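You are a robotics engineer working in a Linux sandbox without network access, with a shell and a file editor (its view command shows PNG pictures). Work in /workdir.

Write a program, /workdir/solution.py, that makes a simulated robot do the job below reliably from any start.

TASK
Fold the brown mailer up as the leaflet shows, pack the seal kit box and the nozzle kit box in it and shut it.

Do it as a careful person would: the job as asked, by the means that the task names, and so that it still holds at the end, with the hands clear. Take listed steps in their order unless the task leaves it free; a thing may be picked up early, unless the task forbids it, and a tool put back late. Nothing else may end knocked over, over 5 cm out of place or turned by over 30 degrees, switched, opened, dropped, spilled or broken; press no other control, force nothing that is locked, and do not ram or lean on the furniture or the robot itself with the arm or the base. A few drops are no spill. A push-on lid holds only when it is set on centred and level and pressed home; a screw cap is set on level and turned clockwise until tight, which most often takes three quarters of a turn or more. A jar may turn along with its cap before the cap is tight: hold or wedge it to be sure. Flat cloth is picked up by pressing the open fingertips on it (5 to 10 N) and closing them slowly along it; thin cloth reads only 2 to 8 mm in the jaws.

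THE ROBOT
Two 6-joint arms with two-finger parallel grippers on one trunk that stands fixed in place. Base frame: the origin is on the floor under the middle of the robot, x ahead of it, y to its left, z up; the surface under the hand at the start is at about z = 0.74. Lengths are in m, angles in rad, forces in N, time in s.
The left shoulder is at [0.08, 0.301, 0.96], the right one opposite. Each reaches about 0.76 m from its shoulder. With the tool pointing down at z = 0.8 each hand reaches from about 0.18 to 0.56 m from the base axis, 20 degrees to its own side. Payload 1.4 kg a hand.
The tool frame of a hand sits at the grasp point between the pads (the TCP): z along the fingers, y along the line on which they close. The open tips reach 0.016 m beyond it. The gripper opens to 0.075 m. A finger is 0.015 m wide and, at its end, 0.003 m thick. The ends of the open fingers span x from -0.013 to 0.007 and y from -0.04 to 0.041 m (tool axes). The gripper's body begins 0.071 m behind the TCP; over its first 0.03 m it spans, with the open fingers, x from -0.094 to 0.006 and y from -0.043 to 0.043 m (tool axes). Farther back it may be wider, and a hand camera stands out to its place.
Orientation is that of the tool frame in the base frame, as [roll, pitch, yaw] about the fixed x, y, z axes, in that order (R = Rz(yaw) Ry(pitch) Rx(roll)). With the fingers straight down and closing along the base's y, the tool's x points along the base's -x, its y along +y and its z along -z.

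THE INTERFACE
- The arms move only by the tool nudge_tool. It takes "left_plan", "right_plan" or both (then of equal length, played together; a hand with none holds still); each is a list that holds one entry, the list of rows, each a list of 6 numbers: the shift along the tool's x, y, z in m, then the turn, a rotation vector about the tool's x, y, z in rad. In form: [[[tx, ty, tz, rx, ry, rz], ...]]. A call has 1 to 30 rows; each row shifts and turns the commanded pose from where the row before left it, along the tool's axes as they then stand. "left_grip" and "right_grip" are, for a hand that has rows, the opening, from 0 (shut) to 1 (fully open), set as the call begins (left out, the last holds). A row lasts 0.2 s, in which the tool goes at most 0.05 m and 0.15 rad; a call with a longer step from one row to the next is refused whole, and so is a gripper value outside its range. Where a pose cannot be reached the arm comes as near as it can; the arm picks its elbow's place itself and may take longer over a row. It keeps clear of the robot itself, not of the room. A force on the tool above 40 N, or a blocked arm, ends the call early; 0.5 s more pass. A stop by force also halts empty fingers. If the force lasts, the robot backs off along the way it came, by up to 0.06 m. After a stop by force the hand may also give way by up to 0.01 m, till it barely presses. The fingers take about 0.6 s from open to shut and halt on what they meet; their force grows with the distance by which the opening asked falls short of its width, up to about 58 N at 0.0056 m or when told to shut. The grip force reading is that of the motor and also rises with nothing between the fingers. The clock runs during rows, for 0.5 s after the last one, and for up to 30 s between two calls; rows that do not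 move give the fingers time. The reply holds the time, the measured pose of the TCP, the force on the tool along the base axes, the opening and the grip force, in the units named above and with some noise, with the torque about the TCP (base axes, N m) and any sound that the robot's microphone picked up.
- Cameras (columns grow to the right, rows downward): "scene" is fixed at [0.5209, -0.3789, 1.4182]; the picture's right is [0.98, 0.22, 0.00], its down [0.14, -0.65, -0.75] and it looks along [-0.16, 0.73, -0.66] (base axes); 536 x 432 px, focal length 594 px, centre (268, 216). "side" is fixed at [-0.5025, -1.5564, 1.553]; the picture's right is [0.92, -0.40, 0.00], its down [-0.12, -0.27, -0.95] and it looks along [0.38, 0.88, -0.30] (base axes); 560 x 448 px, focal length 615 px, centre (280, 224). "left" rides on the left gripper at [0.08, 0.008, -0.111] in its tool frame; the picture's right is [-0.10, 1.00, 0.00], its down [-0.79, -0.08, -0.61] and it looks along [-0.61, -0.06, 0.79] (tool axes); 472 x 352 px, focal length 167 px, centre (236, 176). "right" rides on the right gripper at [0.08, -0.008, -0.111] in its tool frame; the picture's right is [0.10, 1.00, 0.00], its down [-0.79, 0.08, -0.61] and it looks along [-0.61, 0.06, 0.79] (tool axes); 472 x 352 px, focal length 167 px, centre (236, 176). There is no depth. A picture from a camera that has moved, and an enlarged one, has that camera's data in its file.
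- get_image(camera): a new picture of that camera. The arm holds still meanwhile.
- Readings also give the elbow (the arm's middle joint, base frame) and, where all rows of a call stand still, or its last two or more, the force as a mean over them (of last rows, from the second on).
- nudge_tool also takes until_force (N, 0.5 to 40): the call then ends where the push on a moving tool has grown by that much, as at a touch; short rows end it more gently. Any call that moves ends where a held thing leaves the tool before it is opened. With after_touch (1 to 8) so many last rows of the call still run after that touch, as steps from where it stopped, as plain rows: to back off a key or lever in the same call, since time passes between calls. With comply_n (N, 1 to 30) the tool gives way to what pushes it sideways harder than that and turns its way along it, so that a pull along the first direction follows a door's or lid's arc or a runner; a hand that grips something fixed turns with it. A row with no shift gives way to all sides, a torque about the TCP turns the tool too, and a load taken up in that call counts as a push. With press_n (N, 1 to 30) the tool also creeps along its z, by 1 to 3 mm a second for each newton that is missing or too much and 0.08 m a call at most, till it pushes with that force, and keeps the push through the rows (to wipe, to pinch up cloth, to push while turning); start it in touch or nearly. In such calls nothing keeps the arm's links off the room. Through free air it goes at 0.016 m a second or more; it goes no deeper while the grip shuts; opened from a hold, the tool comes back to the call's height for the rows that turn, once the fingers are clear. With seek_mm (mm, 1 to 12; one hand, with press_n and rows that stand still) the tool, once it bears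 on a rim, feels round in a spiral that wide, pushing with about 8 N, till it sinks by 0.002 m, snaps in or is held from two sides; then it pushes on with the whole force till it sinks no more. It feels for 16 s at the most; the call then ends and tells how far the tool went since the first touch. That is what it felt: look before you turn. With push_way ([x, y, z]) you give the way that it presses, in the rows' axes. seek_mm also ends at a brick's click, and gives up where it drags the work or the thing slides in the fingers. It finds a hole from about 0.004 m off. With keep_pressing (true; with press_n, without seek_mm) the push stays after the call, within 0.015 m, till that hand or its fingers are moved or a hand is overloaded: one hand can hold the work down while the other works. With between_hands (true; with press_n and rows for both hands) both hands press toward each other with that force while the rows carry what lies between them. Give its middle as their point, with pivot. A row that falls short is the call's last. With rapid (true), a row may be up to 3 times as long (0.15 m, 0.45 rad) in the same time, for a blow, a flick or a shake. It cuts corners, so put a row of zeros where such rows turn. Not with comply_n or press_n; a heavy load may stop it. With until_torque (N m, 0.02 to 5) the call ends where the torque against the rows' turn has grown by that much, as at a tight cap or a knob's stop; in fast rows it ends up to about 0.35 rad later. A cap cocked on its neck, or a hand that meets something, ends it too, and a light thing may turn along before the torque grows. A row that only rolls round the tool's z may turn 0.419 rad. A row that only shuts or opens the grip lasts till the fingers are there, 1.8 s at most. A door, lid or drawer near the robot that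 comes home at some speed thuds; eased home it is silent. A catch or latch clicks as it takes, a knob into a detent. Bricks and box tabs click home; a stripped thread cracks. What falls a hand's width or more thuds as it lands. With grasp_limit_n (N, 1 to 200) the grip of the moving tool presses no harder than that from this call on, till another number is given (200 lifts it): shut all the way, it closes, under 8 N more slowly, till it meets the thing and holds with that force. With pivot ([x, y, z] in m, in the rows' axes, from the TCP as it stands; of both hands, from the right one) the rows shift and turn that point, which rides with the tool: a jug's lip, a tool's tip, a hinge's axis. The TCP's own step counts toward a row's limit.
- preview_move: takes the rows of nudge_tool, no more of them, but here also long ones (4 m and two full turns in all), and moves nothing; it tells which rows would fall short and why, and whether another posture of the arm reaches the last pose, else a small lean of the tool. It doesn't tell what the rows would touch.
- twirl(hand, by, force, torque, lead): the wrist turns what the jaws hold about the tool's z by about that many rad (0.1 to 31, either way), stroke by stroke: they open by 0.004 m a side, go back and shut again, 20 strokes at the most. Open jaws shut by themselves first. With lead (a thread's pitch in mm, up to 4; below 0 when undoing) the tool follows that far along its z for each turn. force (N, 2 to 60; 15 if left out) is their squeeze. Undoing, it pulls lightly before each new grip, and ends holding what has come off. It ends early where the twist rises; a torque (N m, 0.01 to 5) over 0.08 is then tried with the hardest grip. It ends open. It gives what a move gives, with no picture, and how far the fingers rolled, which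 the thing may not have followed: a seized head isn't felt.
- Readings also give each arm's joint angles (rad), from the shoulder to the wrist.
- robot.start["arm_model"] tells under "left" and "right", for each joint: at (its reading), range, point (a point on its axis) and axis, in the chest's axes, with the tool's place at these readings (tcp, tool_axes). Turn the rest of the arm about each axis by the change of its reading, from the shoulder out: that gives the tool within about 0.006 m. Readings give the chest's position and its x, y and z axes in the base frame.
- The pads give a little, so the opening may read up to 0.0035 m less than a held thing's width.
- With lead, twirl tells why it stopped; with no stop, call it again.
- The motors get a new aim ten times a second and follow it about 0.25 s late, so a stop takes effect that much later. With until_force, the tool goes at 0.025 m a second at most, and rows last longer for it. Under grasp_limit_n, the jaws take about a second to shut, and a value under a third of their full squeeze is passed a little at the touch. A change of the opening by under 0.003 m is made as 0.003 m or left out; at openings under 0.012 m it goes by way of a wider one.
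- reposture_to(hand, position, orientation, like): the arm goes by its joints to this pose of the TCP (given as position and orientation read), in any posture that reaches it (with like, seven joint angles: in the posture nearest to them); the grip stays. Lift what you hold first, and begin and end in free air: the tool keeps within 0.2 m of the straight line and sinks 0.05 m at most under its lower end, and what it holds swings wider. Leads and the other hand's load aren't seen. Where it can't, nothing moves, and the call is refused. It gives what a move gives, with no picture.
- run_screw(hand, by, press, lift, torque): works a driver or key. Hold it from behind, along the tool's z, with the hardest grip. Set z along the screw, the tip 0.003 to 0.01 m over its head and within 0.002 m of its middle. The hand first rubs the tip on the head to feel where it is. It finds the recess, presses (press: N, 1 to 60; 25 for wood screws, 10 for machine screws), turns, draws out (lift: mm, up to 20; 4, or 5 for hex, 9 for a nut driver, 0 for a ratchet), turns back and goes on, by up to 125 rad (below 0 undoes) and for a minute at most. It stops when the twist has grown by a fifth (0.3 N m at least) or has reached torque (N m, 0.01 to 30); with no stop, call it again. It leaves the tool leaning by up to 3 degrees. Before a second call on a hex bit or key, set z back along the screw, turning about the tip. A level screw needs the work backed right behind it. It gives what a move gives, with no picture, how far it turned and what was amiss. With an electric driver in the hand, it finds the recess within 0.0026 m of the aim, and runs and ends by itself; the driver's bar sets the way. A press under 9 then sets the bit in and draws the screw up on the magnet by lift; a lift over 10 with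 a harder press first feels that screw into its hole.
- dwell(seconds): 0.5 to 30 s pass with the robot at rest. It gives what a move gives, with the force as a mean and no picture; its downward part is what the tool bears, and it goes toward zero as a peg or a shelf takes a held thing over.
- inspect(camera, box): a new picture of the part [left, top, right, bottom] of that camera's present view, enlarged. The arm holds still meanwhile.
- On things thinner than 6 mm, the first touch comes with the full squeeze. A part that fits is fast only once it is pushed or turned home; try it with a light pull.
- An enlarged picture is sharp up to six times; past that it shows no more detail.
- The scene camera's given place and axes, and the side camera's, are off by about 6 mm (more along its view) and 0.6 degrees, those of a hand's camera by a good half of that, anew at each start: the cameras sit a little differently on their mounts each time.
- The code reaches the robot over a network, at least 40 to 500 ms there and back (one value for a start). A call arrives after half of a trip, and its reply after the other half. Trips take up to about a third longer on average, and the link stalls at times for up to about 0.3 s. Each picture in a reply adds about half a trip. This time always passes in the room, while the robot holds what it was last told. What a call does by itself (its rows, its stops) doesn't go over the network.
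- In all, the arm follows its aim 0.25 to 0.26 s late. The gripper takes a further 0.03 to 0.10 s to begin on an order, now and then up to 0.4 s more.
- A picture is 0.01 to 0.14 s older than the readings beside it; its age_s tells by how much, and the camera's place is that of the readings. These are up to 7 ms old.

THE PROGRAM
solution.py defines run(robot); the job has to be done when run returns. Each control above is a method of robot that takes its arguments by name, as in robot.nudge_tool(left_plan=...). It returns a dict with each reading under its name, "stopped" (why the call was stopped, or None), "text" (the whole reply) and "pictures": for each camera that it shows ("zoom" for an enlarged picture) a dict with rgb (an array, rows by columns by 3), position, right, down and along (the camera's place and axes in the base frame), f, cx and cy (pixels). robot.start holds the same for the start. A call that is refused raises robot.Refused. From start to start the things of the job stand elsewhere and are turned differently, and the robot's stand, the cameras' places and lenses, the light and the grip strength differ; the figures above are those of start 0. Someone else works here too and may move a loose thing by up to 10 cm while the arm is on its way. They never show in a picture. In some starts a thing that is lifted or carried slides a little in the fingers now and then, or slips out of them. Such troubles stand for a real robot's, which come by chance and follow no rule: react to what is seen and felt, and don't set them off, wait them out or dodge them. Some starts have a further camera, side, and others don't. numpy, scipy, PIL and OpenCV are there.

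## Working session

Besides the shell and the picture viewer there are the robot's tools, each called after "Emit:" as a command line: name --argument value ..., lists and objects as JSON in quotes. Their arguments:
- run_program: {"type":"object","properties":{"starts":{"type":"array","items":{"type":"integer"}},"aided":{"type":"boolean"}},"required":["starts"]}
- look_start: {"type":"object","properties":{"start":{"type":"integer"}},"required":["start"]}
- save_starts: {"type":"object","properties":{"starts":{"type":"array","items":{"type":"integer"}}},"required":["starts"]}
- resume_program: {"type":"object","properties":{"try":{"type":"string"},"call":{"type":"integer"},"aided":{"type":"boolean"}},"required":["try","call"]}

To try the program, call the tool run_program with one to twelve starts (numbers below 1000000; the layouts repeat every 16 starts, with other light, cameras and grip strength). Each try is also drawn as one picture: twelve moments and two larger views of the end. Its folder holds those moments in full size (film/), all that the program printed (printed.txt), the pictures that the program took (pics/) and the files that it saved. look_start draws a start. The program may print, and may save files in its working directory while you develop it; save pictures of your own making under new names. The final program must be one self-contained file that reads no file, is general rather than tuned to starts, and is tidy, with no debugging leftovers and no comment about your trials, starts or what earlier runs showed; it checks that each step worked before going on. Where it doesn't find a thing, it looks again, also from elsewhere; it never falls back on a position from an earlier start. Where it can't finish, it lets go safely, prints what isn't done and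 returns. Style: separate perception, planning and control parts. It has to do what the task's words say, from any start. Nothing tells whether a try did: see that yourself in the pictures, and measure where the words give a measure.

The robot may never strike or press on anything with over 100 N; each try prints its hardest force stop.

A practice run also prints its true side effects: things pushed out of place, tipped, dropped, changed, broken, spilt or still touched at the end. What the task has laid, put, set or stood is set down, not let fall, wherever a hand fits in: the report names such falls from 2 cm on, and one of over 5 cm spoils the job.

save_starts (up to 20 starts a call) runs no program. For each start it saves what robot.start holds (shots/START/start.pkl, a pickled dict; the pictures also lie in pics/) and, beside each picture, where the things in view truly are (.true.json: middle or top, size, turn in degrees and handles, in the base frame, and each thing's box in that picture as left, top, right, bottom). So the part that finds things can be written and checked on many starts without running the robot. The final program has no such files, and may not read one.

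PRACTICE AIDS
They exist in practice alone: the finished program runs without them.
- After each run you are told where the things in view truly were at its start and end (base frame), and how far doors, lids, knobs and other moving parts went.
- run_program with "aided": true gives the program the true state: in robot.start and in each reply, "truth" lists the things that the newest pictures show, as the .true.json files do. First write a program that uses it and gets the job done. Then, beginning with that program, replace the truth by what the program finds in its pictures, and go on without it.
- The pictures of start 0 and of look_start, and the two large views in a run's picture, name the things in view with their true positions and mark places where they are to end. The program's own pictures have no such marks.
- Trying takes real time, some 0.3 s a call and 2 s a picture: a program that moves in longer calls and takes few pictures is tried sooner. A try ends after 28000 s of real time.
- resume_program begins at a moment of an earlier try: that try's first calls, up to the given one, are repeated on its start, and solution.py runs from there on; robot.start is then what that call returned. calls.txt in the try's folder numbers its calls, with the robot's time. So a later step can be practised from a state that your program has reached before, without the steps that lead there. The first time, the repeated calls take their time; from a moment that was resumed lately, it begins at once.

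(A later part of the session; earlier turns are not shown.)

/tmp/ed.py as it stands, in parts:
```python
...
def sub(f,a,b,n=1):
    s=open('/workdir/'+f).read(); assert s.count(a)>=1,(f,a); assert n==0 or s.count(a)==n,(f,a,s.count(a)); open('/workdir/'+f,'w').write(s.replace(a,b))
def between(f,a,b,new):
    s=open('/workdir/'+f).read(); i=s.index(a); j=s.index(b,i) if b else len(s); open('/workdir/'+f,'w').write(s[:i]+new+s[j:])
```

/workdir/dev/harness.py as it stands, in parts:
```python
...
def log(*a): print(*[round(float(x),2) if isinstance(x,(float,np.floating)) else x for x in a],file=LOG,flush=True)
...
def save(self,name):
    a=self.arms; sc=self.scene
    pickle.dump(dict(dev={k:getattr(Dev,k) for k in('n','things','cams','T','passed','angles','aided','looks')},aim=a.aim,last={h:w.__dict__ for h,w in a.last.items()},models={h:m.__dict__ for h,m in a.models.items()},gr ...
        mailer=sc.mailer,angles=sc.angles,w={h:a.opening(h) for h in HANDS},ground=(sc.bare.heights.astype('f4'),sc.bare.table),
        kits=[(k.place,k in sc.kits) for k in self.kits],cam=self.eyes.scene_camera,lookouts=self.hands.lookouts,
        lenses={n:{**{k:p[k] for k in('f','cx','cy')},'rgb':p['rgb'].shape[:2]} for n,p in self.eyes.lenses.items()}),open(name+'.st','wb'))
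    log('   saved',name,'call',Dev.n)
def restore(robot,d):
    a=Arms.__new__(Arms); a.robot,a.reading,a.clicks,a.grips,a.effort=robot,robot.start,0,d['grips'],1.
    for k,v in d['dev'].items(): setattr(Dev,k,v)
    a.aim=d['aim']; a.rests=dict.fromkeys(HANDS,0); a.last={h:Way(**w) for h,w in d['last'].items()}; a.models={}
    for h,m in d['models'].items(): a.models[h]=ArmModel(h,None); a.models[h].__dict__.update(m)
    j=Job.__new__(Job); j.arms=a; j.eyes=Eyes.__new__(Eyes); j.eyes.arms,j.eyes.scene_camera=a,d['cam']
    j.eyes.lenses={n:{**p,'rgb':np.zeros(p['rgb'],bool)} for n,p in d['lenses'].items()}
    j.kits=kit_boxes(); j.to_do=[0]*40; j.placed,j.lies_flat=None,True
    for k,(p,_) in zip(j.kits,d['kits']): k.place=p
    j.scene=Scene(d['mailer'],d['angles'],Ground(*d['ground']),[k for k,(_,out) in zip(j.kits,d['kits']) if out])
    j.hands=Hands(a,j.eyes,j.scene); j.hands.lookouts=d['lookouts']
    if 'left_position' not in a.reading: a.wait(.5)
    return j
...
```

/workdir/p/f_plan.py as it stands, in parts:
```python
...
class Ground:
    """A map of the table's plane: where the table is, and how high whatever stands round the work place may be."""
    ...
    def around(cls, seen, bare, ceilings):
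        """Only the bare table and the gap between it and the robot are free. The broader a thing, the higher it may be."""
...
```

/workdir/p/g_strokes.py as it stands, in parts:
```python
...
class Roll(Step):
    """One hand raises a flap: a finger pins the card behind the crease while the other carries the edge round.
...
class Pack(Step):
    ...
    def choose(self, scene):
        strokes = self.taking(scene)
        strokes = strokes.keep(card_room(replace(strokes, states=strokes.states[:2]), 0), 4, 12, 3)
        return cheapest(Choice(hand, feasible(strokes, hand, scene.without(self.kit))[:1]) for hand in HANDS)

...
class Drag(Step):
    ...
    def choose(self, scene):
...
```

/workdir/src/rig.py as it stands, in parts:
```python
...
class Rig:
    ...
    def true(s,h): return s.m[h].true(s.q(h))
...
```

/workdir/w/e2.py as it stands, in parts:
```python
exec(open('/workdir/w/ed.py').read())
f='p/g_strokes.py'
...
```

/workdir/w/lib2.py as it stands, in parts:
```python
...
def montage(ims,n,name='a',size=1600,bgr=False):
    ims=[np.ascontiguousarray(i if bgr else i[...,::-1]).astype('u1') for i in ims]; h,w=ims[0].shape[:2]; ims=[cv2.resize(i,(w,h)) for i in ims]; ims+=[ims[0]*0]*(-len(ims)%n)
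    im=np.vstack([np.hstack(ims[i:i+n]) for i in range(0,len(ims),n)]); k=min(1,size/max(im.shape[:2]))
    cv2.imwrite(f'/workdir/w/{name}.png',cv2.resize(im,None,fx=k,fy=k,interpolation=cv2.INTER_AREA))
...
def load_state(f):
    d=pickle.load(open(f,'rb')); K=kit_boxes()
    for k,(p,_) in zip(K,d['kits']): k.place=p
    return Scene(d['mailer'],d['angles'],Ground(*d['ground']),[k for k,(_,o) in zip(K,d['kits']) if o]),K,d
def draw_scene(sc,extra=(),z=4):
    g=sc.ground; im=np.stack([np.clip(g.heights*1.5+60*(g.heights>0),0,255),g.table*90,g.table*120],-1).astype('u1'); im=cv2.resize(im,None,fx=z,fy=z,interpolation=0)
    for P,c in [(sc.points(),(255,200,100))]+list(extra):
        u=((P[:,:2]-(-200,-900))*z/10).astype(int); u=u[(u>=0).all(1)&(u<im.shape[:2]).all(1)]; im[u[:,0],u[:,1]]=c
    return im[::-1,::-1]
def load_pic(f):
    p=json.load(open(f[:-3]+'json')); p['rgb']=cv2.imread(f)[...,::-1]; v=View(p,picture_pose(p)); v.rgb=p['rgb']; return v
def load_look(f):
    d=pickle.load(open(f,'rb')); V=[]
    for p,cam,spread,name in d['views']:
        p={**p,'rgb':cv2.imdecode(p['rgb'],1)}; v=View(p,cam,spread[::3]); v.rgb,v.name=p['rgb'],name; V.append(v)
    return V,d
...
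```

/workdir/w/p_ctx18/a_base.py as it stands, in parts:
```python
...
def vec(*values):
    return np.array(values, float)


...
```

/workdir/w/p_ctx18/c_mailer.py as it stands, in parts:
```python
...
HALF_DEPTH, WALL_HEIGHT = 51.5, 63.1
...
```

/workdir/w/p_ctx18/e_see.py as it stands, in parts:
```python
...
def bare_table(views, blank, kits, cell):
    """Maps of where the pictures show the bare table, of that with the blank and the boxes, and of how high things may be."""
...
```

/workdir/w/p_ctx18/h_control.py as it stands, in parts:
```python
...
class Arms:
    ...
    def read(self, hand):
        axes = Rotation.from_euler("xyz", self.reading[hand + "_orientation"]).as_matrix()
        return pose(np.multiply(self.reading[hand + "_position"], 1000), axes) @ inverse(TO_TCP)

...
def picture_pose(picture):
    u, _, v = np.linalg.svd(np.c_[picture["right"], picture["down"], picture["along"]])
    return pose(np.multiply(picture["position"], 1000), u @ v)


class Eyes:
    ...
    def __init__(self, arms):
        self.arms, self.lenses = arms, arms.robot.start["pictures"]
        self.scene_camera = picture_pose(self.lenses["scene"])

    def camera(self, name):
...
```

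View /workdir/runs/093_start71/film.png

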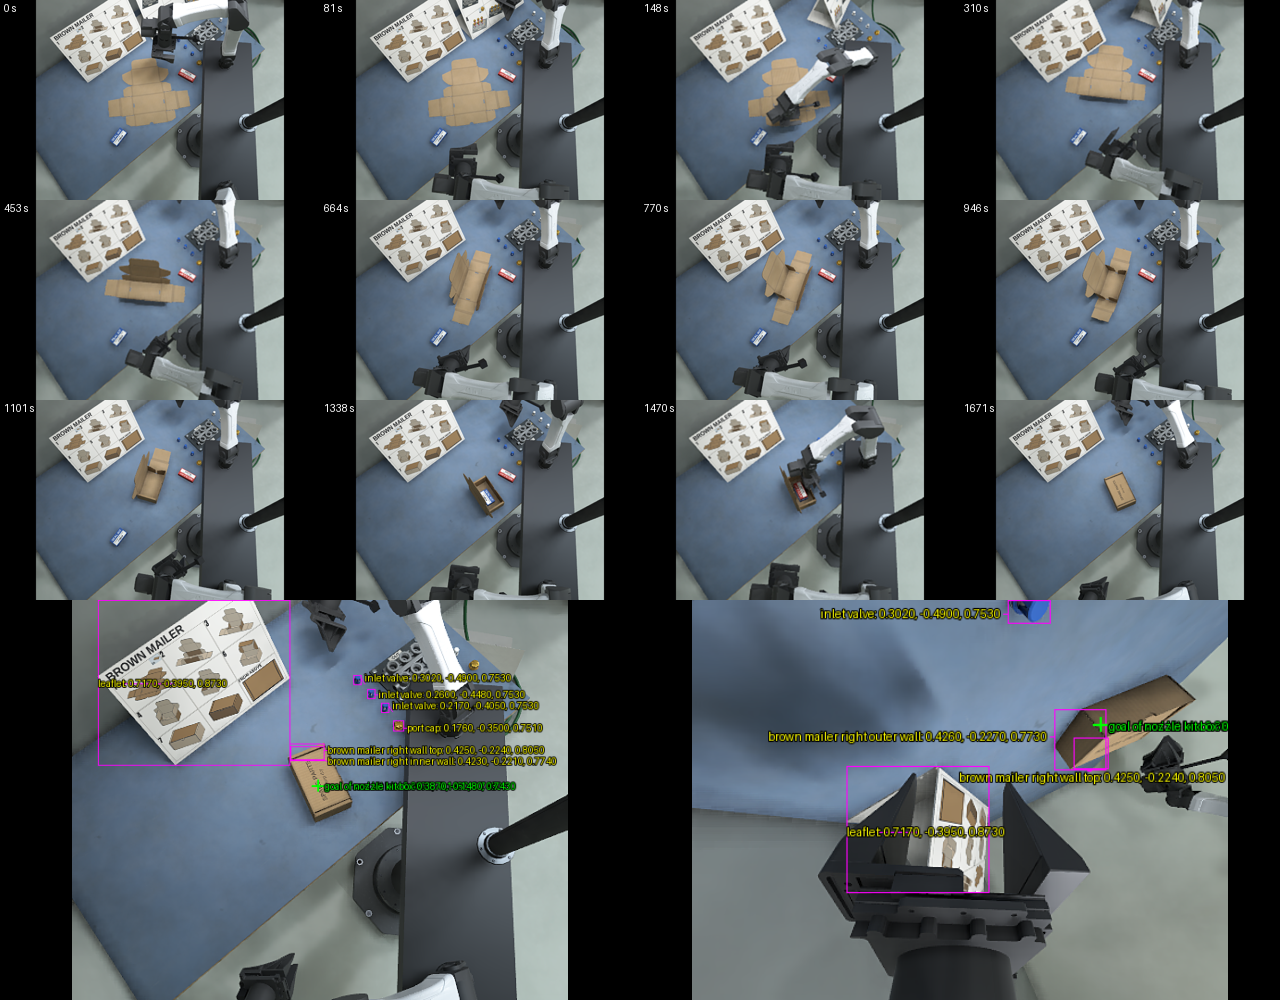

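```bash
cd /workdir && sed -n 30,75p runs/093_start71/calls.txt | cut -c1-110 | awk 'NR%1==0' | head -8; ls runs/093_start71/pics | head -70 | tr '\n' ' '; cat > w/t1.py <<'E'
exec(open('/workdir/w/lib2.py').read())
import os
fs=sorted(glob.glob('runs/093_start71/pics/*.json'))
fs=[f for f in fs if 'true' not in f and int(os.path.basename(f)[:3])<75]
for f in fs:
    p=json.load(open(f)); print(os.path.basename(f),np.round(np.array(p['position'])*1000),np.round(p['along'],2))
E
python3 w/t1.py | grep right; grep -n "def bare_table" -A45 p/e_see.py
```

```text
30 58.5 s get_image
31 64.9 s nudge_tool
32 65.0 s inspect
33 69.0 s nudge_tool
34 69.1 s inspect
35 71.9 s nudge_tool
36 72.0 s inspect
37 72.2 s get_image
000_left.json 000_left.png 000_right.json 000_right.png 000_scene.json 000_scene.png 000_side.json 000_side.png 001_scene.json 001_scene.png 002_left.json 002_left.png 003_right.json 003_right.png 008_zoom.json 008_zoom.png 011_zoom.json 011_zoom.png 013_zoom.json 013_zoom.png 014_left.json 014_left.png 018_zoom.json 018_zoom.png 021_zoom.json 021_zoom.png 023_zoom.json 023_zoom.png 024_left.json 024_left.png 027_zoom.json 027_zoom.png 031_right.json 031_right.png 033_zoom.json 033_zoom.png 036_zoom.json 036_zoom.png 037_right.json 037_right.png 040_zoom.json 040_zoom.png 042_zoom.json 042_zoom.png 045_zoom.json 045_zoom.png 046_right.json 046_right.png 048_right.json 048_right.png 051_zoom.json 051_zoom.png 052_zoom.json 052_zoom.png 053_zoom.json 053_zoom.png 054_scene.json 054_scene.png 055_left.json 055_left.png 056_right.json 056_right.png 060_left.json 060_left.png 063_left.json 063_left.png 067_left.json 067_left.png 070_left.json 070_left.png 000_right.json [ 252. -285. 1063.] [ 0.61  0.07 -0.79]
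003_right.json [ 252. -286. 1063.] [ 0.61  0.07 -0.79]
031_right.json [ 538. -232.  901.] [-0.44  0.79 -0.43]
037_right.json [ 251.   17. 1080.] [ 0.24 -0.02 -0.97]
046_right.json [266. -93. 954.] [ 0.72 -0.65 -0.26]
048_right.json [ 386. -224.  986.] [ 0.46 -0.1  -0.88]
056_right.json [ 154. -531. 1033.] [ 0.79  0.2  -0.58]
074_right.json [ 253. -477. 1056.] [ 0.4   0.17 -0.9 ]
398:def bare_table(views, blank, kits, cell):
399-    """Maps of where the pictures show the bare table, of that with the blank and the boxes, and of how high things may be."""
400-    cells, boxes = map_cells(cell / 4), np.reshape([apply(kit.place, kit.corners * (1.1, 1.2, 1.1)) for kit in kits], (-1, 8, 3))
401-    votes = sum(view.from_above(np.maximum(view.table, .5 * view.silhouette(boxes)), cells) for view in views)
402-    on_blank = (cells - place_of(blank)[:2]) @ blank[:2, :2] + len(BLANK) // 2
403-    covered = View.sample(cv2.dilate(BLANK, np.ones((13, 13))), on_blank[..., ::-1], 0) > 0
404-    for kit in kits:
405-        covered |= (np.abs((cells - place_of(kit.place)[:2]) @ kit.place[:2, :2]) < np.divide(kit.size[:2], 2) + 12).all(-1)
406-    seen = votes > (.8 if len(views) < 5 else 1.8)
407-    seen, bare = (cv2.resize(mask.astype(np.float32), None, fx=.25, fy=.25, interpolation=cv2.INTER_AREA) > .75 for mask in (seen, seen | covered))
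408-    return seen, bare, ceilings(views, seen, cell)
409-
410-
411-def ceilings(views, seen, cell):
412-    """For each cell, the lowest height at which a line of sight passes over it and ends on the bare table."""
413-    cells, heights = map_cells(cell), np.full(seen.shape, 290.0)
414-    for view in views:
415-        eye, table = place_of(view.camera) - TABLE_Z * Z, cv2.erode(view.table.astype(np.uint8), np.ones((3, 3)))
416-        for height in np.arange(25, min(eye[2] - 20, 250), 15):
417-            ends = eye[:2] + (cells - eye[:2]) * eye[2] / (eye[2] - height)
418-            free = (View.sample(seen, (ends - cells[0, 0])[..., ::-1] / cell, 0) > .9) & (view.from_above(table, cells, height) > .9)
419-            heights[free] = np.minimum(heights[free], height + 10)
420-    return heights
421-
422-
```

```bash
cd /workdir && cat > w/t1.py <<'E'
exec(open('/workdir/w/lib2.py').read())
import os
fs=sorted(glob.glob('runs/093_start71/pics/*.png'))
ims=[]
for f in fs:
    n=int(os.path.basename(f)[:3])
    if n in (1,54,56,60,63,67,70,74) or 74<n<80 and 'zoom' not in f or n==0 and 'side' in f:
        im=cv2.imread(f); cv2.putText(im,os.path.basename(f),(4,20),0,.7,(0,255,255),2); ims.append(cv2.resize(im,(472,360)))
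scene,kits,d=load_state('runs/093_start71/00.st')
print(len(ims)); 
ims.append(cv2.resize(draw_scene(scene)[...,::-1].copy(),(472,360)))
montage(ims,4,bgr=True)
E
python3 w/t1.py; sed -n 50,76p runs/093_start71/calls.txt | cut -c1-60 | tr '\n' ';'; python3 -c "
import json;print([t for t in json.load(open('/workdir/shots/7/pics/000_scene.true.json')) if 'leaflet' in t['name']])" 2>&1 | cut -c1-600
```

```text
11
50 95.7 s nudge_tool;51 95.8 s get_image;52 102.8 s nudge_tool;53 104.4 s nudge_tool;54 104.5 s get_image;55 108.6 s nudge_tool;56 108.7 s get_image;57 114.0 s nudge_tool;58 119.2 s nudge_tool;59 119.2 s get_image;60 122.0 s nudge_tool;61 122.1 s get_image;62 128.1 s nudge_tool;63 128.2 s get_image;64 132.9 s nudge_tool;65 133.0 s get_image;66 137.9 s nudge_tool;67 138.9 s inspect;68 139.0 s inspect;69 140.1 s inspect;70 148.4 s nudge_tool;71 148.5 s inspect;72 148.6 s inspect;73 149.9 s nudge_tool;74 152.1 s nudge_tool;75 154.0 s nudge_tool;76 158.8 s nudge_tool;Traceback (most recent call last):
  File "<string>", line 2, in <module>
    import json;print([t for t in json.load(open('/workdir/shots/7/pics/000_scene.true.json')) if 'leaflet' in t['name']])
                                                                                                               ~^^^^^^^^
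TypeError: string indices must be integers, not 'str'
```

View /workdir/w/a.png

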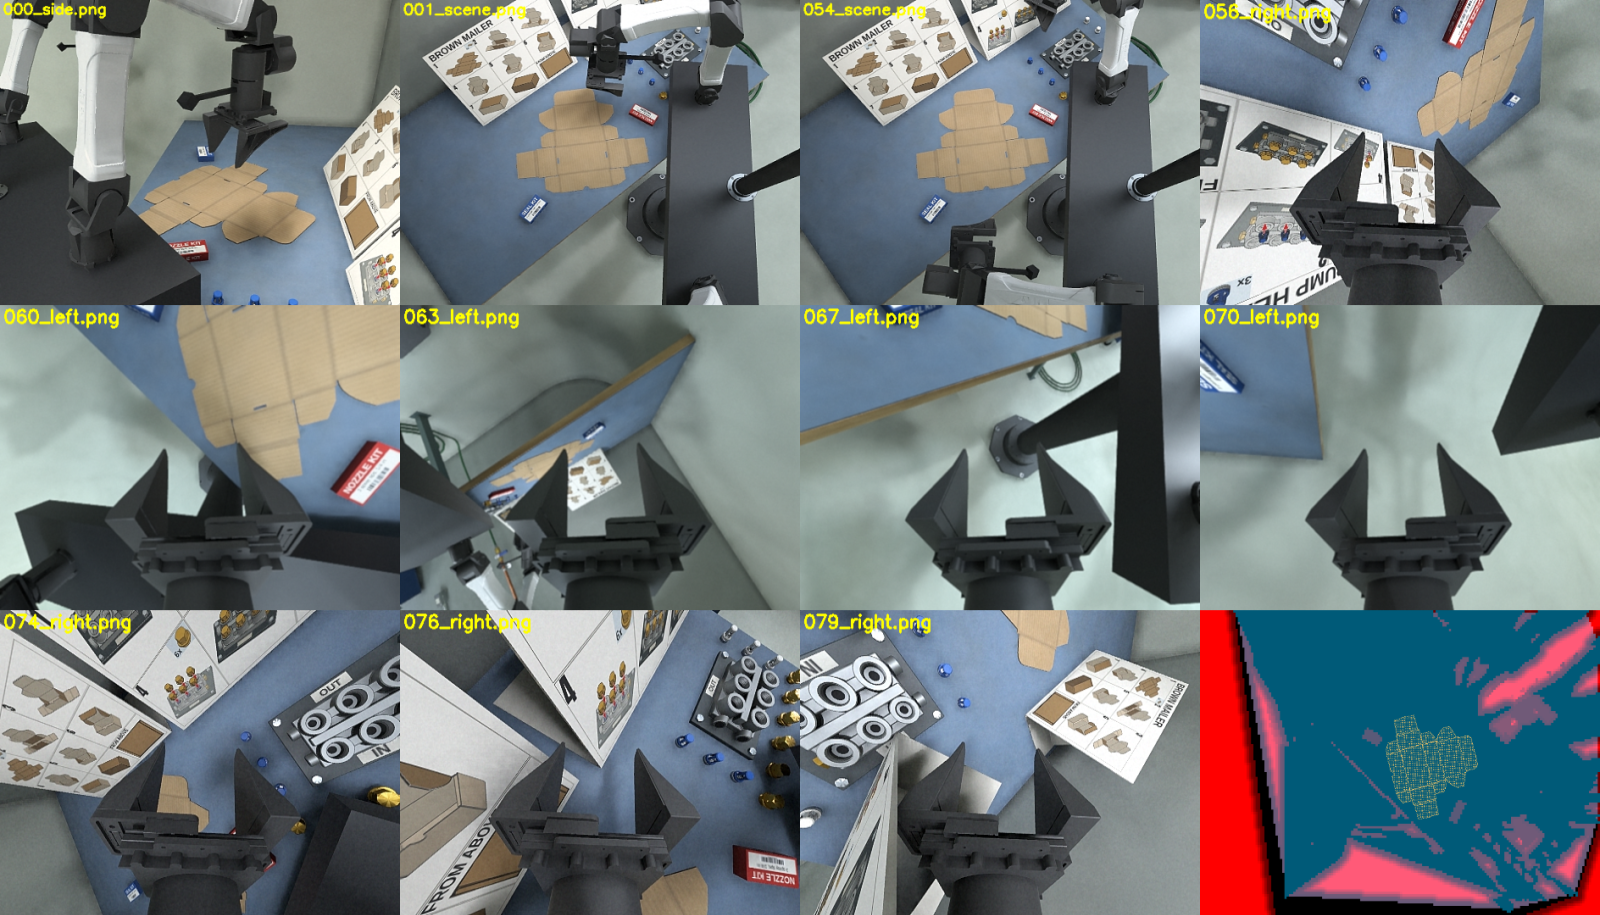

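```bash
cd /workdir && sed -n 1,110p p/e_see.py
```

```text
# ======================================================================================
# Perception: pictures
# ======================================================================================

class View:
    """A picture with the true pose of its camera and what its colours show."""
    CARD, TABLE = .37, -.31         # log(red / blue) in white light

    def __init__(self, picture, camera, spread=(0, 0)):
        self.camera, self.f, self.centre = camera, picture["f"], vec(picture["cx"], picture["cy"]) - .5
        self.spread = np.repeat(vec(*spread), 3)        # how far the camera's pose may be off, in mm and degrees
        red, green, blue = np.log(cv2.GaussianBlur(picture["rgb"].astype(np.float32), (0, 0), .7) + 8).transpose(2, 0, 1)
        casts, some = np.arange(-.1, .24, .01), (red - blue)[::4, ::4]
        votes = [sum(np.sqrt((np.abs(some - cast - tone) < .03).sum()) for tone in (self.CARD, self.TABLE)) for cast in casts]
        self.warmth, self.light = red - blue - np.float32(casts[np.argmax(votes)]), (red + green + blue) / 3
        self.tint = green - (red + blue) / 2
        self.card = (self.warmth > .19) & (self.warmth < .85) & (np.abs(self.tint - .07) < .13)
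        self.table = (np.abs(self.warmth - self.TABLE) < .13) & (np.abs(self.tint - .02) < .09)
        brighter = self.light - np.median(self.light[self.table | self.card])
        self.white = (np.abs(self.warmth) < .18) & (brighter > .2)
        floor = (np.abs(self.warmth - .07) < .12) & (self.tint > .05) & (brighter > -.6)
        self.evidence = self.card.astype(np.float32) - (self.table | floor)

    def pixels(self, points, camera=None):
        local = apply(inverse(self.camera if camera is None else camera), points)
        return self.centre + self.f * local[..., :2] / np.maximum(local[..., 2:], 1)

    @staticmethod
    def sample(image, pixels, outside=np.nan):
        return cv2.remap(image.astype(np.float32, copy=False), np.atleast_3d(pixels).astype(np.float32), None,
                         cv2.INTER_LINEAR, borderValue=outside)

    def from_above(self, image, cells, height=0.0):
        """The image laid out on a map of the plane at this height above the table."""
        points = np.concatenate([cells, np.full(cells.shape[:2] + (1,), TABLE_Z + height)], -1)
        return self.sample(image, self.pixels(points), 0)

    def steepness(self, cells):
        """How far the picture can be trusted for these cells of the table: not at all at a grazing angle."""
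        slope = (self.camera[2, 3] - TABLE_Z) / (np.linalg.norm(cells - place_of(self.camera)[:2], axis=-1) + 1)
        return np.clip(2 * slope - .6, 0, 1).astype(np.float32)

    def silhouette(self, solids, camera=None):
        """The pixels covered by convex solids, given by their corners."""
        mask = np.zeros(self.light.shape, np.uint8)
        for solid in solids:
            corners = np.rint(np.clip(self.pixels(solid, camera), -2e3, 2e3) * 16).astype(np.int32)
            cv2.fillConvexPoly(mask, cv2.convexHull(corners), 1, shift=4)
        return mask

    def covered(self, image, solids, camera):
        """The image summed over the silhouette of convex solids, in mm^2."""
        mask = self.silhouette(solids, camera)
        return cv2.mean(image, mask)[0] * cv2.countNonZero(mask) * (apply(inverse(camera), solids[0].mean(0))[2] / self.f) ** 2


def map_cells(cell, low=(-200, -900), high=(1100, 900)):
    """The middles of the cells of a map of the table's plane."""
    return np.stack(np.meshgrid(*(np.arange(a + cell / 2, b, cell) for a, b in zip(low, high)), indexing="ij"), -1)


def match_outline(evidence, cells, outline_at, yaws):
    """The pose at which an outline holds the most evidence and has the least round it, and its score (1 at best)."""
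    found = []
    for yaw in yaws:
        inside = (outline_at(yaw) > 0).astype(np.float32)
        pattern = 1.6 * inside - .6 * cv2.dilate(inside, np.ones((9, 9)))
        scores = cv2.matchTemplate(evidence, pattern, cv2.TM_CCORR) / np.abs(pattern).sum()
        found.append((scores.max(), *cells[tuple(np.add(np.unravel_index(scores.argmax(), scores.shape), len(pattern) // 2))], yaw))
    score, *place = max(found)
    return on_table(*vec(*place)), score


def draw_map(outlines, cell, yaw, reach):
    """Outlines as a map round their origin; each cell holds the number of its outline, counted from 1."""
    cells = np.zeros((2 * round(reach / cell) + 1,) * 2, np.uint8)
    for number, outline in enumerate(outlines, 1):
        corners = (outline @ turn(Z, yaw)[:2, :2].T)[:, ::-1] / cell + len(cells) // 2
        cv2.fillPoly(cells, [np.rint(corners * 16).astype(np.int32)], number, shift=4)
    return cells


def nudged(camera, change):
    return camera @ pose(change[:3], from_rotvec(np.radians(change[3:])))


# ======================================================================================
# Perception: the mailer
# ======================================================================================

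def blank_map(cell, yaw=0.0):
    return draw_map([panel.outline for panel in PANELS.values()], cell, yaw, 300)


def find_blank(views):
    """The pose of the flat blank that best explains these pictures, and how well they bear it out."""
    cells = map_cells(5)
    evidence = np.array([view.from_above(view.evidence, cells) for view in views])
    return match_outline(evidence.sum(0) / np.maximum(np.abs(evidence).sum(0), 1), cells, partial(blank_map, 5), range(-180, 180, 3))


class Rims:
    """Points along the outlines of the flat blank's panels, with the way out of the panel at each."""

    def __init__(self, step):
        rows = []
        for number, panel in enumerate(PANELS.values()):
            for a, b in zip(panel.outline, np.roll(panel.outline, -1, 0)):
                count = int(np.linalg.norm(b - a) / step)
                rows += [(number, *(a + (b - a) * (k + .5) / count), BOARD / 2, *unit(b - a)[::-1] * (1, -1), 0) for k in range(count)]
```

```bash
cd /workdir && cat > w/t1.py <<'E'
exec(open('/workdir/w/lib2.py').read())
V,d=load_look('runs/093_start71/look02.pkl')
print(len(V),d.keys())
ims=[]
for v in V:
    im=v.rgb.copy(); im[v.table>.5]=im[v.table>.5]*.5+(127,0,0); cv2.putText(im,v.name,(4,20),0,.7,(0,255,255),2); ims.append(cv2.resize(im,(472,360)))
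montage(ims,6)
E
python3 w/t1.py
```

```text
29 dict_keys(['views', 'blank', 'kits'])
```

View /workdir/w/a.png

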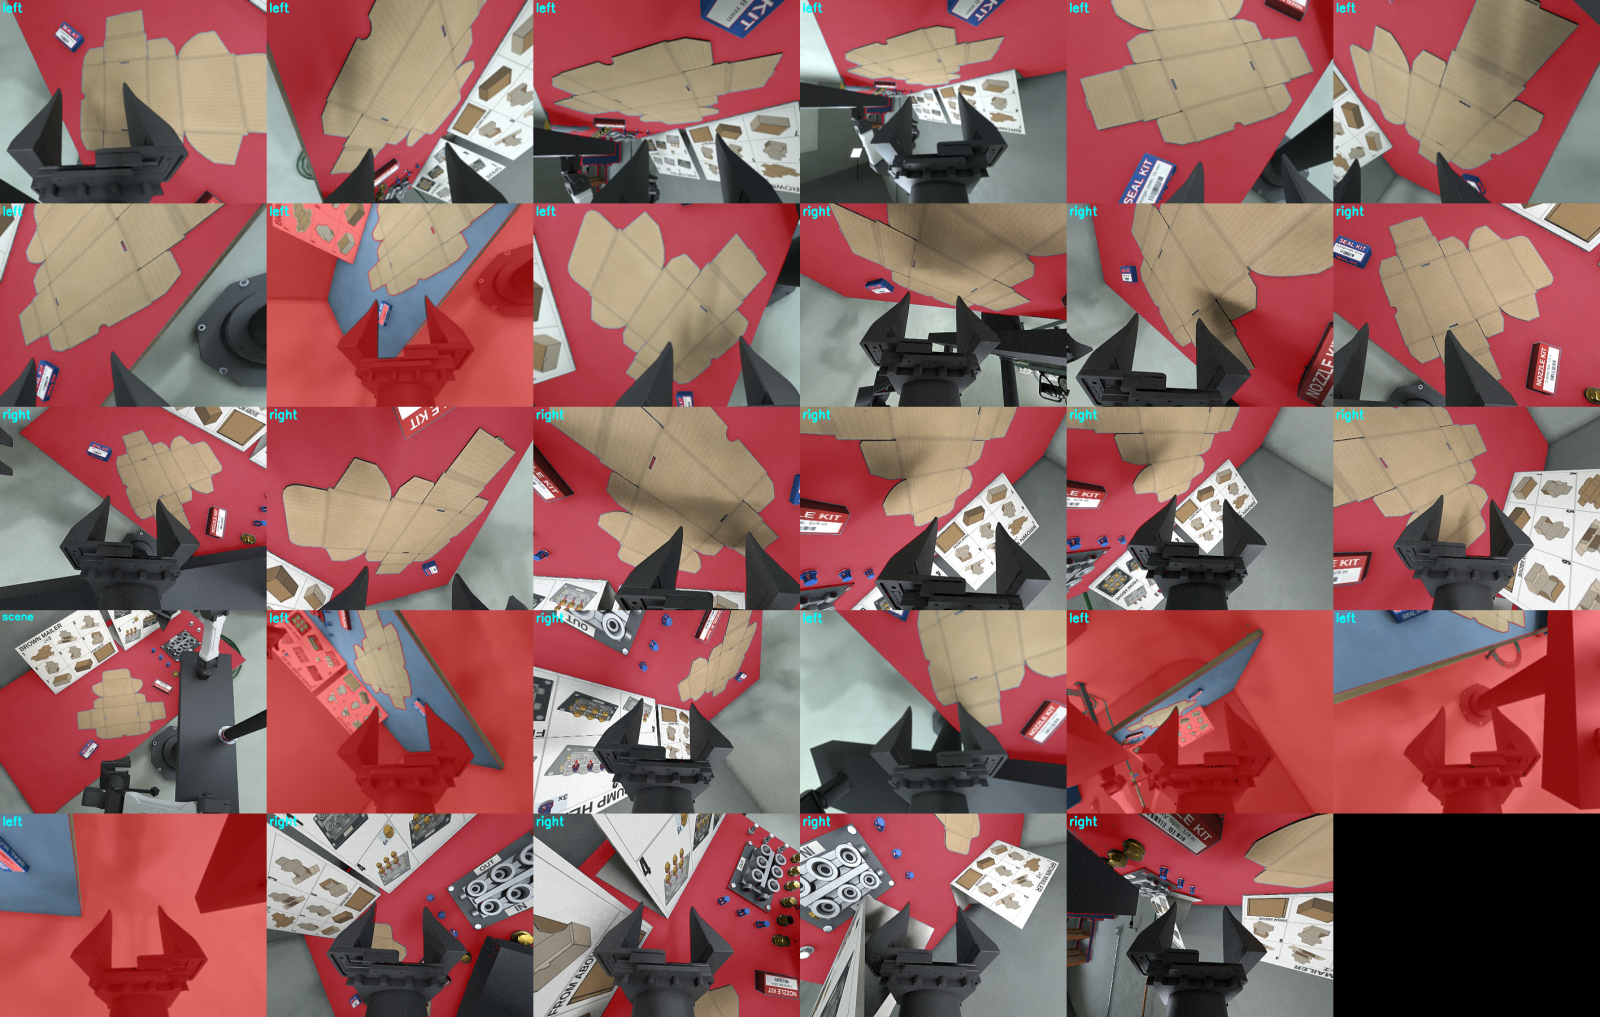

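```bash
cd /workdir && cat > w/t1.py <<'E'
exec(open('/workdir/w/lib2.py').read())
def casts(rgb):
    red, green, blue = np.log(cv2.GaussianBlur(rgb.astype(np.float32), (0, 0), .7) + 8).transpose(2, 0, 1)
    cs, some = np.arange(-.1, .24, .01), (red - blue)[::4, ::4]
    v2=[sum(np.sqrt((np.abs(some - c - t) < .03).sum()) for t in (.37,-.31)) for c in cs]
    v3=[sum(np.sqrt((np.abs(some - c - t) < .03).sum()) for t in (.37,-.31,.04)) for c in cs]
    return cs[np.argmax(v2)],cs[np.argmax(v3)]
for r in sorted(glob.glob('runs/09[13]_start*')):
    out={}
    fs=sorted(glob.glob(r+'/look*.pkl'))
    for f in fs[:6]+fs[8::6]:
        d=pickle.load(open(f,'rb'))
        for p,cam,spread,name in d['views']: out.setdefault(name,[]).append(casts(cv2.imdecode(p['rgb'],1)))
    print(r[5:],*[f"{n[0]}: "+' / '.join(' '.join(f'{x*100:.0f}' for x in np.percentile(np.array(v)[:,k],[0,15,50,85,100])) for k in (0,1))+'   ' for n,v in sorted(out.items())])
E
python3 w/t1.py; grep -n "View(" p/*.py dev/harness.py
```

```text
091_start64 l: 2 3 3 4 5 / 1 2 3 3 4    r: 6 6 7 8 9 / 1 6 7 7 8    s: 7 8 8 9 10 / 5 6 8 8 9   
091_start65 l: -9 -9 -8 23 23 / -10 -10 -9 -7 -5    r: 5 6 6 8 9 / 4 5 6 7 9    s: -4 -4 -3 -1 23 / -8 -4 -3 -2 -0   
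091_start66 l: 7 9 9 11 12 / 5 7 9 10 11    r: 7 7 8 9 11 / 5 6 7 8 11    s: 13 14 15 15 16 / 6 13 14 15 16   
091_start67 l: 15 15 16 17 18 / 13 14 15 16 18    r: 9 10 10 12 13 / 8 8 9 11 11    s: 19 20 21 22 22 / 18 20 21 22 22   
091_start68 l: 7 7 8 8 9 / 5 6 7 7 8    r: 6 6 6 7 9 / 4 5 5 6 8    s: 13 13 13 13 14 / 11 13 13 13 14   
091_start69 l: 8 8 9 10 11 / 5 7 8 9 10    r: 13 13 13 14 15 / 10 11 12 13 15    s: 5 5 6 6 7 / 4 4 5 6 6   
091_start70 l: 7 7 8 10 11 / 5 6 6 7 8    r: 13 14 14 15 15 / 12 12 13 13 15    s: 7 7 8 9 9 / 6 6 7 8 9   
091_start72 l: 10 11 11 12 12 / 10 10 11 11 11    r: 11 12 12 13 15 / 10 11 12 13 14    s: 12 13 13 13 14 / 12 12 13 13 14   
091_start73 l: -10 20 20 21 21 / 17 18 19 20 20    r: 18 18 19 20 20 / 16 17 18 19 20    s: 14 14 16 16 16 / 12 13 15 16 16   
091_start75 l: 8 9 10 12 14 / 6 8 9 11 14    r: 2 3 4 6 8 / 1 1 2 3 8    s: 6 6 8 10 11 / -0 6 7 9 11   
091_start77 l: 1 1 2 4 9 / -1 -0 1 4 9    r: -4 -4 -3 -2 -2 / -5 -5 -4 -4 -3    s: -2 -1 -1 -0 -0 / -2 -2 -2 -1 -1   
091_start79 l: 6 7 7 8 8 / 5 6 7 7 7    r: 7 8 8 10 10 / 7 7 7 8 9    s: 7 7 7 8 8 / 6 6 7 8 8   
093_start71 l: -9 -8 -7 23 23 / -10 -10 -9 -7 2    r: -5 -4 -3 -2 -2 / -6 -5 -4 -3 -3    s: -2 -2 -1 -0 2 / -3 -3 -1 -1 2   
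093_start74 l: 10 11 11 12 14 / 9 10 10 11 14    r: 6 7 7 8 8 / 5 5 6 7 8    s: 11 12 12 13 14 / 10 12 12 13 13   
093_start76 l: 11 12 12 13 14 / 10 11 11 12 13    r: 16 16 16 17 18 / 13 15 15 16 17    s: 18 18 18 20 20 / 17 18 18 20 20   
093_start78 l: 17 18 18 19 19 / 15 16 17 18 18    r: -10 -10 23 23 23 / 21 22 22 23 23    s: 6 6 6 6 7 / 4 6 6 6 7   
093_start82 l: -5 -4 -4 -2 22 / -6 -5 -4 -3 22    r: -6 -6 -5 -4 23 / -7 -6 -5 -5 22    s: -2 -1 -1 -0 23 / -7 -2 -1 -0 23   
093_start83 l: -3 -2 -2 -0 23 / -5 -5 -3 -2 -1    r: 3 4 4 6 7 / 1 2 3 4 5    s: 1 1 1 3 4 / -1 -0 -0 3 4   
093_start84 l: 20 20 21 21 22 / 16 17 19 21 22    r: 4 5 5 6 6 / 1 3 4 6 6    s: 13 14 14 14 18 / 11 12 13 13 18   
093_start85 l: 10 11 11 12 13 / 9 9 10 11 12    r: -2 -2 -1 -0 2 / -4 -3 -2 -2 2    s: 7 7 7 9 9 / 6 7 7 9 9   
093_start86 l: 4 5 5 7 10 / 3 3 5 6 10    r: 9 9 9 10 11 / 7 8 8 9 10    s: 4 4 5 5 6 / 2 3 4 5 5   
093_start89 l: -0 -0 1 2 4 / -3 -1 -0 1 4    r: 9 9 10 12 12 / 7 9 9 11 12    s: 3 3 3 4 5 / 3 3 3 4 5   
093_start93 l: 15 15 16 17 17 / 12 13 15 16 16    r: 18 18 19 20 20 / 16 16 17 19 20    s: 22 22 22 23 23 / 21 22 22 23 23   
093_start95 l: -10 18 19 19 21 / 15 17 18 19 19    r: 6 7 7 7 8 / 4 5 6 7 7    s: 6 6 6 8 8 / 5 5 5 8 8   
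p/h_control.py:229:        return View(picture, self.camera(name), spread or ((1, .2) if name in HANDS else (.3, .02)))
```

```bash
cd /workdir && cat > w/e1.py <<'E'
exec(open('/workdir/w/ed.py').read())
between('p/e_see.py','class View:','''        self.card = (self.warmth > .19)''','''class Cast:
    """The colour cast of one camera, as log(red / blue) of what is white, learnt from all of its pictures so far."""
    CARD, GREY, TABLE = .37, .04, -.31          # log(red / blue) in white light
    CASTS = np.arange(-.25, .42, .01)

    def __init__(self):
        self.shares = 0

    def of(self, warmth):
        """The cast of a further picture. It differs a little from the camera's with the light."""
        warmth, levels = np.sort(warmth[::4, ::4], None), np.add.outer((self.CARD, self.TABLE, self.GREY), self.CASTS)
        shares = (np.searchsorted(warmth, levels + .03) - np.searchsorted(warmth, levels - .03)) / len(warmth)
        self.shares = self.shares + shares
        usual = self.CASTS[((1, 1, 1.1) @ np.sqrt(self.shares) * (1 - ((self.CASTS - .08) / .8) ** 2)).argmax()]
        return self.CASTS[np.where(np.abs(self.CASTS - usual - .01) < .055, np.sqrt(shares[:2]).sum(0), -1).argmax()]


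class View:
    """A picture with the true pose of its camera and what its colours show."""

    def __init__(self, picture, camera, spread, cast):
        self.camera, self.f, self.centre = camera, picture["f"], vec(picture["cx"], picture["cy"]) - .5
        self.spread = np.repeat(vec(*spread), 3)        # how far the camera's pose may be off, in mm and degrees
        red, green, blue = np.log(cv2.GaussianBlur(picture["rgb"].astype(np.float32), (0, 0), .7) + 8).transpose(2, 0, 1)
        self.warmth, self.light = red - blue - np.float32(cast.of(red - blue)), (red + green + blue) / 3
        self.tint = green - (red + blue) / 2
''')
sub('p/e_see.py','np.abs(self.warmth - self.TABLE) < .13','np.abs(self.warmth - Cast.TABLE) < .13')
sub('p/h_control.py','''(.3, .02)))''','''(.3, .02)), self.casts[name])''')
sub('p/h_control.py','''        self.scene_camera = picture_pose(self.lenses["scene"])
''','''        self.scene_camera, self.casts = picture_pose(self.lenses["scene"]), {name: Cast() for name in self.lenses}
''')
sub('dev/harness.py','''j.eyes.arms,j.eyes.scene_camera=a,d['cam']''','''j.eyes.arms,j.eyes.scene_camera=a,d['cam']; j.eyes.casts={n:Cast() for n in d['lenses']}
    for n,s in d.get('casts',{}).items(): j.eyes.casts[n].shares=s''')
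sub('dev/harness.py','''cam=self.eyes.scene_camera,''','''cam=self.eyes.scene_camera,casts={n:c.shares for n,c in self.eyes.casts.items()},''')
sub('w/lib2.py','''def load_look(f):
    d=pickle.load(open(f,'rb')); V=[]''','''CASTS={}
def load_look(f):
    import os
    d=pickle.load(open(f,'rb')); V=[]; run=os.path.dirname(os.path.abspath(f))
    if run not in CASTS:
        CASTS[run]={n:Cast() for n in('scene','left','right')}
        for g in sorted(glob.glob(run+'/pics/00[0-9]_*.png'))[:12]:
            n=g.split('_')[-1][:-4]
            if n in CASTS[run]: View({'rgb':cv2.imread(g)[...,::-1],'f':1,'cx':0,'cy':0},None,(0,0),CASTS[run][n])''')
sub('w/lib2.py','v=View(p,cam,spread[::3])','v=View(p,cam,spread[::3],CASTS[run][name])')
sub('w/lib2.py','v=View(p,picture_pose(p))','v=View(p,picture_pose(p),(0,0),Cast())')
E
python3 w/e1.py; grep -n "\.CARD\|\.TABLE\b" p/*.py | grep -v "^p/e_see.py:1[0-9]:" ; cat > w/t1.py <<'E'
exec(open('/workdir/w/lib2.py').read())
import os
def first(f):
    rgb=cv2.imread(f)[...,::-1]; r,g,b=np.log(cv2.GaussianBlur(rgb.astype(np.float32), (0, 0), .7) + 8).transpose(2, 0, 1); return Cast().of(r-b)
_of=Cast.of
def of(s,w): of.last=_of(s,w); of.all.append(of.last); return of.last
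of.all=[]; Cast.of=of
for r in sorted(glob.glob('runs/08[78]_start*')+glob.glob('runs/09[13]_start*')):
    out={}
    fs=sorted(glob.glob(r+'/look*.pkl'))
    for f in fs[:5]+fs[8::12]:
        V,d=load_look(f)
        for v,c in zip(V,of.all[-len(V):]):
            t=np.abs(v.warmth+.31)<.06; k=np.abs(v.warmth-.37)<.06
            out.setdefault(v.name,[]).append((c,np.median(v.tint[t]) if t.sum()>500 else np.nan,np.median(v.tint[k]) if k.sum()>500 else np.nan))
    print(r[5:],*[f"{n[0]}: {first(r+f'/pics/000_{n}.png')*100:3.0f}| "+' '.join(f'{x*100:3.0f}' for x in [*np.percentile(np.array(v)[:,0],[0,50,100]),*np.nanmedian(v,0)[1:]])+'   ' for n,v in sorted(out.items())])
E
python3 w/t1.py
```

```text
p/e_see.py:32:        self.table = (np.abs(self.warmth - Cast.TABLE) < .13) & (np.abs(self.tint - .02) < .09)
087_start48 l:  19|  17  19  20   4  10    r:  17|  17  18  19   3   8    s:  18|  15  15  18   5  10   
087_start49 l:  -6|  -6  -5  -4   3   7    r:   0|   0   0   2   3   7    s:   4|   4   5   8   2   6   
087_start50 l:   3|   2   3   4   2   7    r:   4|   3   4   6   2   6    s:   9|   8   8   9   3   7   
087_start51 l:   6|   6   7   8   2   7    r:  11|  10  10  13   1   6    s:   6|   5   6   7   1   6   
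087_start52 l:  12|  12  13  14   3   8    r:  14|  14  15  16   3   8    s:  20|  19  20  21   1   7   
087_start54 l:   7|   5   6   9   3   8    r:  11|  10  11  12   2   7    s:   8|   7   8   8   3   8   
087_start55 l:   4|   4   4   6   4   9    r:   6|   5   7   8   3   8    s:   6|   5   5   7   3   8   
087_start58 l:  -3|  -3  -3  -2   4   8    r:  10|   8  10  11   1   6    s:  14|  14  15  16   2   6   
087_start60 l:   1|   1   2   4   3   7    r:   0|  -1   0   3   1   5    s:  -7|  -8  -7  -5   2   5   
087_start61 l:  10|  10  11  16   2   7    r:  12|  11  12  13   1   6    s:  10|  10  11  12   3   8   
087_start62 l:   4|   4   5   7   2   6    r:   3|   2   3   6   3   7    s:   9|   8   9  11   2   6   
087_start63 l:   2|   2   4   9   2   7    r:   3|   1   2   6   4   8    s:   3|   2   5   7   3   8   
088_start49 l:  -6|  -6  -5  -5   4   7    r:   0|  -1   0   1   3   7    s:   4|   4   4   5   2   6   
088_start51 l:   6|   5   7   8   2   7    r:  11|  10  11  12   1   6    s:   6|   5   6   7   1   6   
088_start61 l:  10|  10  10  11   3   7    r:  12|  11  12  13   1   7    s:  10|  10  10  10   3   8   
088_start63 l:   2|   2   4   7   2   7    r:   3|   1   2   5   4   8    s:   3|   2   3   7   4   8   
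091_start64 l:   4|   2   3   5   3   7    r:   8|   6   7   9   2   7    s:   9|   7   8   9   3   8   
091_start65 l:  -8|  -9  -9  -5   4   8    r:   6|   5   6   9   1   5    s:  -3|  -4  -3   0   2   6   
091_start66 l:  10|   7   9  11   4   9    r:   8|   7   8  10   1   6    s:  14|  13  14  16   2   7   
091_start67 l:  16|  15  16  17   4   9    r:  11|   9  10  13   5  10    s:  20|  19  21  22   3   8   
091_start68 l:   7|   7   8   9   4   9    r:   6|   6   6   7   2   7    s:  13|  13  13  14   2   7   
091_start69 l:   9|   8   9  11   3   8    r:  14|  13  14  15   1   7    s:   6|   5   6   7   1   7   
091_start70 l:   7|   7   8  11   3   8    r:  14|  13  14  15   1   6    s:   8|   7   8   9   3   8   
091_start72 l:  11|  10  11  12   4   9    r:  12|  11  12  14   3   8    s:  13|  12  13  13   2   7   
091_start73 l:  20|  19  20  21   5  10    r:  19|  18  19  20   6  11    s:  15|  14  16  16   5  10   
091_start75 l:   9|   8  10  14   1   6    r:   4|   2   4   6   1   6    s:   7|   6   7  11   1   6   
091_start77 l:   1|   1   2   4   2   6    r:  -3|  -4  -3  -2   2   6    s:  -2|  -2  -1   0   2   6   
091_start79 l:   8|   6   7   8   2   6    r:   9|   7   9  10   1   5    s:   8|   7   7   8   1   5   
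093_start71 l:  -8|  -9  -8  -6   2   6    r:  -4|  -5  -3  -2  -0   4    s:  -1|  -2  -1   0   0   5   
093_start74 l:  11|  10  11  14   2   7    r:   7|   6   7   8   2   7    s:  12|  12  12  14   1   6   
093_start76 l:  12|  11  12  14   3   9    r:  16|  16  16  18   2   7    s:  19|  18  18  20   2   7   
093_start78 l:  18|  17  18  19   1   6    r:  24|  23  23  26  -0   5    s:   6|   6   6   7   2   7   
093_start82 l:  -4|  -5  -4  -2   4   8    r:  -4|  -6  -5  -3   4   8    s:   0|  -5  -1   1   3   8   
093_start83 l:  -2|  -4  -2   0   3   7    r:   5|   3   4   7   4   8    s:   1|   1   1   3   3   7   
093_start84 l:  20|  20  21  22  -0   5    r:   6|   4   6   6   2   7    s:  14|  13  14  18   1   6   
093_start85 l:  11|  10  11  12   4   9    r:  -1|  -2  -1   1   3   8    s:   8|   7   7   9   3   9   
093_start86 l:   5|   4   5  10   2   6    r:  10|   9  10  11   2   7    s:   5|   4   5   6   3   8   
093_start89 l:   1|   0   1   4   4   9    r:  10|   9  10  12   2   7    s:   5|   3   4   5   3   7   
093_start93 l:  15|  15  16  17   2   8    r:  19|  18  19  20   3   8    s:  22|  22  23  23   2   8   
093_start95 l:  19|  18  19  21   3   8    r:   7|   6   7   8   2   8    s:   7|   6   6   8   3   8   
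```

```bash
cd /workdir && head -20 runs/093_start78/log.txt | cut -c1-200; cat > w/t1.py <<'E'
exec(open('/workdir/w/lib2.py').read())
ims=[]
for r in ('093_start78','093_start71','093_start82'):
    scene,kits,d=load_state(f'runs/{r}/00.st')
    ims.append(draw_scene(scene))
    for f in sorted(glob.glob(f'runs/{r}/look*.pkl')):
        if 'blank' in pickle.load(open(f,'rb')): break
    V,dd=load_look(f)
    scene.bare=Ground.around(*bare_table(V, scene.mailer, kits, Ground.CELL))
    ims.append(draw_scene(scene))
    c=Roll("front", WALL_HEIGHT, (-60, -40, 40, 60),angles=scene.angles).choose(scene); print(r,c and (c.cost,c.notes,c.among))
montage(ims,2,size=1300)
E
python3 w/t1.py
```

```text
blank [ 282.5 -112.5 -135. ] 0.85 ['scene', 'left', 'right']
residuals [0.6 1.5 1.3 1.2 0.8 1.1 1.4 0.8 0.7] [1.7 1.1 1.4 1.1 2.1 1.  1.4 1.9 1.4] 2
    fit_kit seal kit box [543.2 -47.2 124. ] [93.3]
    fit_kit seal kit box [543.9 -49.2 122.5] [97.2]
    fit_kit nozzle kit box [ 221.2 -331.2  173. ] [96.5 92.6 68.5]
    fit_kit nozzle kit box [ 222.2 -331.4  172. ] [97.2 95.5 70.2]
survey took 122.4 sim 145.8
moved [ 0.1  0.4 -0.3]
frame [-13.1  -1.1  -0.2]
seal kit box error [-1.5  1.4] -0.29
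nozzle kit box error [-0.1  1.6] -0.79
   saved 00 call 71
   places 3 3 tried 3 rough 3.1 best inf raising the front flap
TROUBLE there is no room for it
   look3 [74] t=130 ag=0.98/716 dM=[-0.1  0.  -0. ]  ERR [-0.1  0.  -0. ] 
   places 3 3 tried 3 rough 3.1 best inf raising the front flap
TROUBLE there is no room for it
   look4 [77] t=141 ag=0.98/715 dM=[ 0. -0.  0.]  ERR [-0.1  0.  -0. ] 
   places 3 3 tried 3 rough 3.1 best inf raising the front flap
TROUBLE there is no room for it
093_start78 None
093_start71 (0.14285714285714285, {'spot': 40.0, 'flip': -1.0, 'pitch': 0.0, 'lean': 51.0}, 78)
093_start82 (0.4471461245320123, {'spot': -40.0, 'flip': -1.0, 'pitch': 15.0, 'lean': 51.0}, 15)
```

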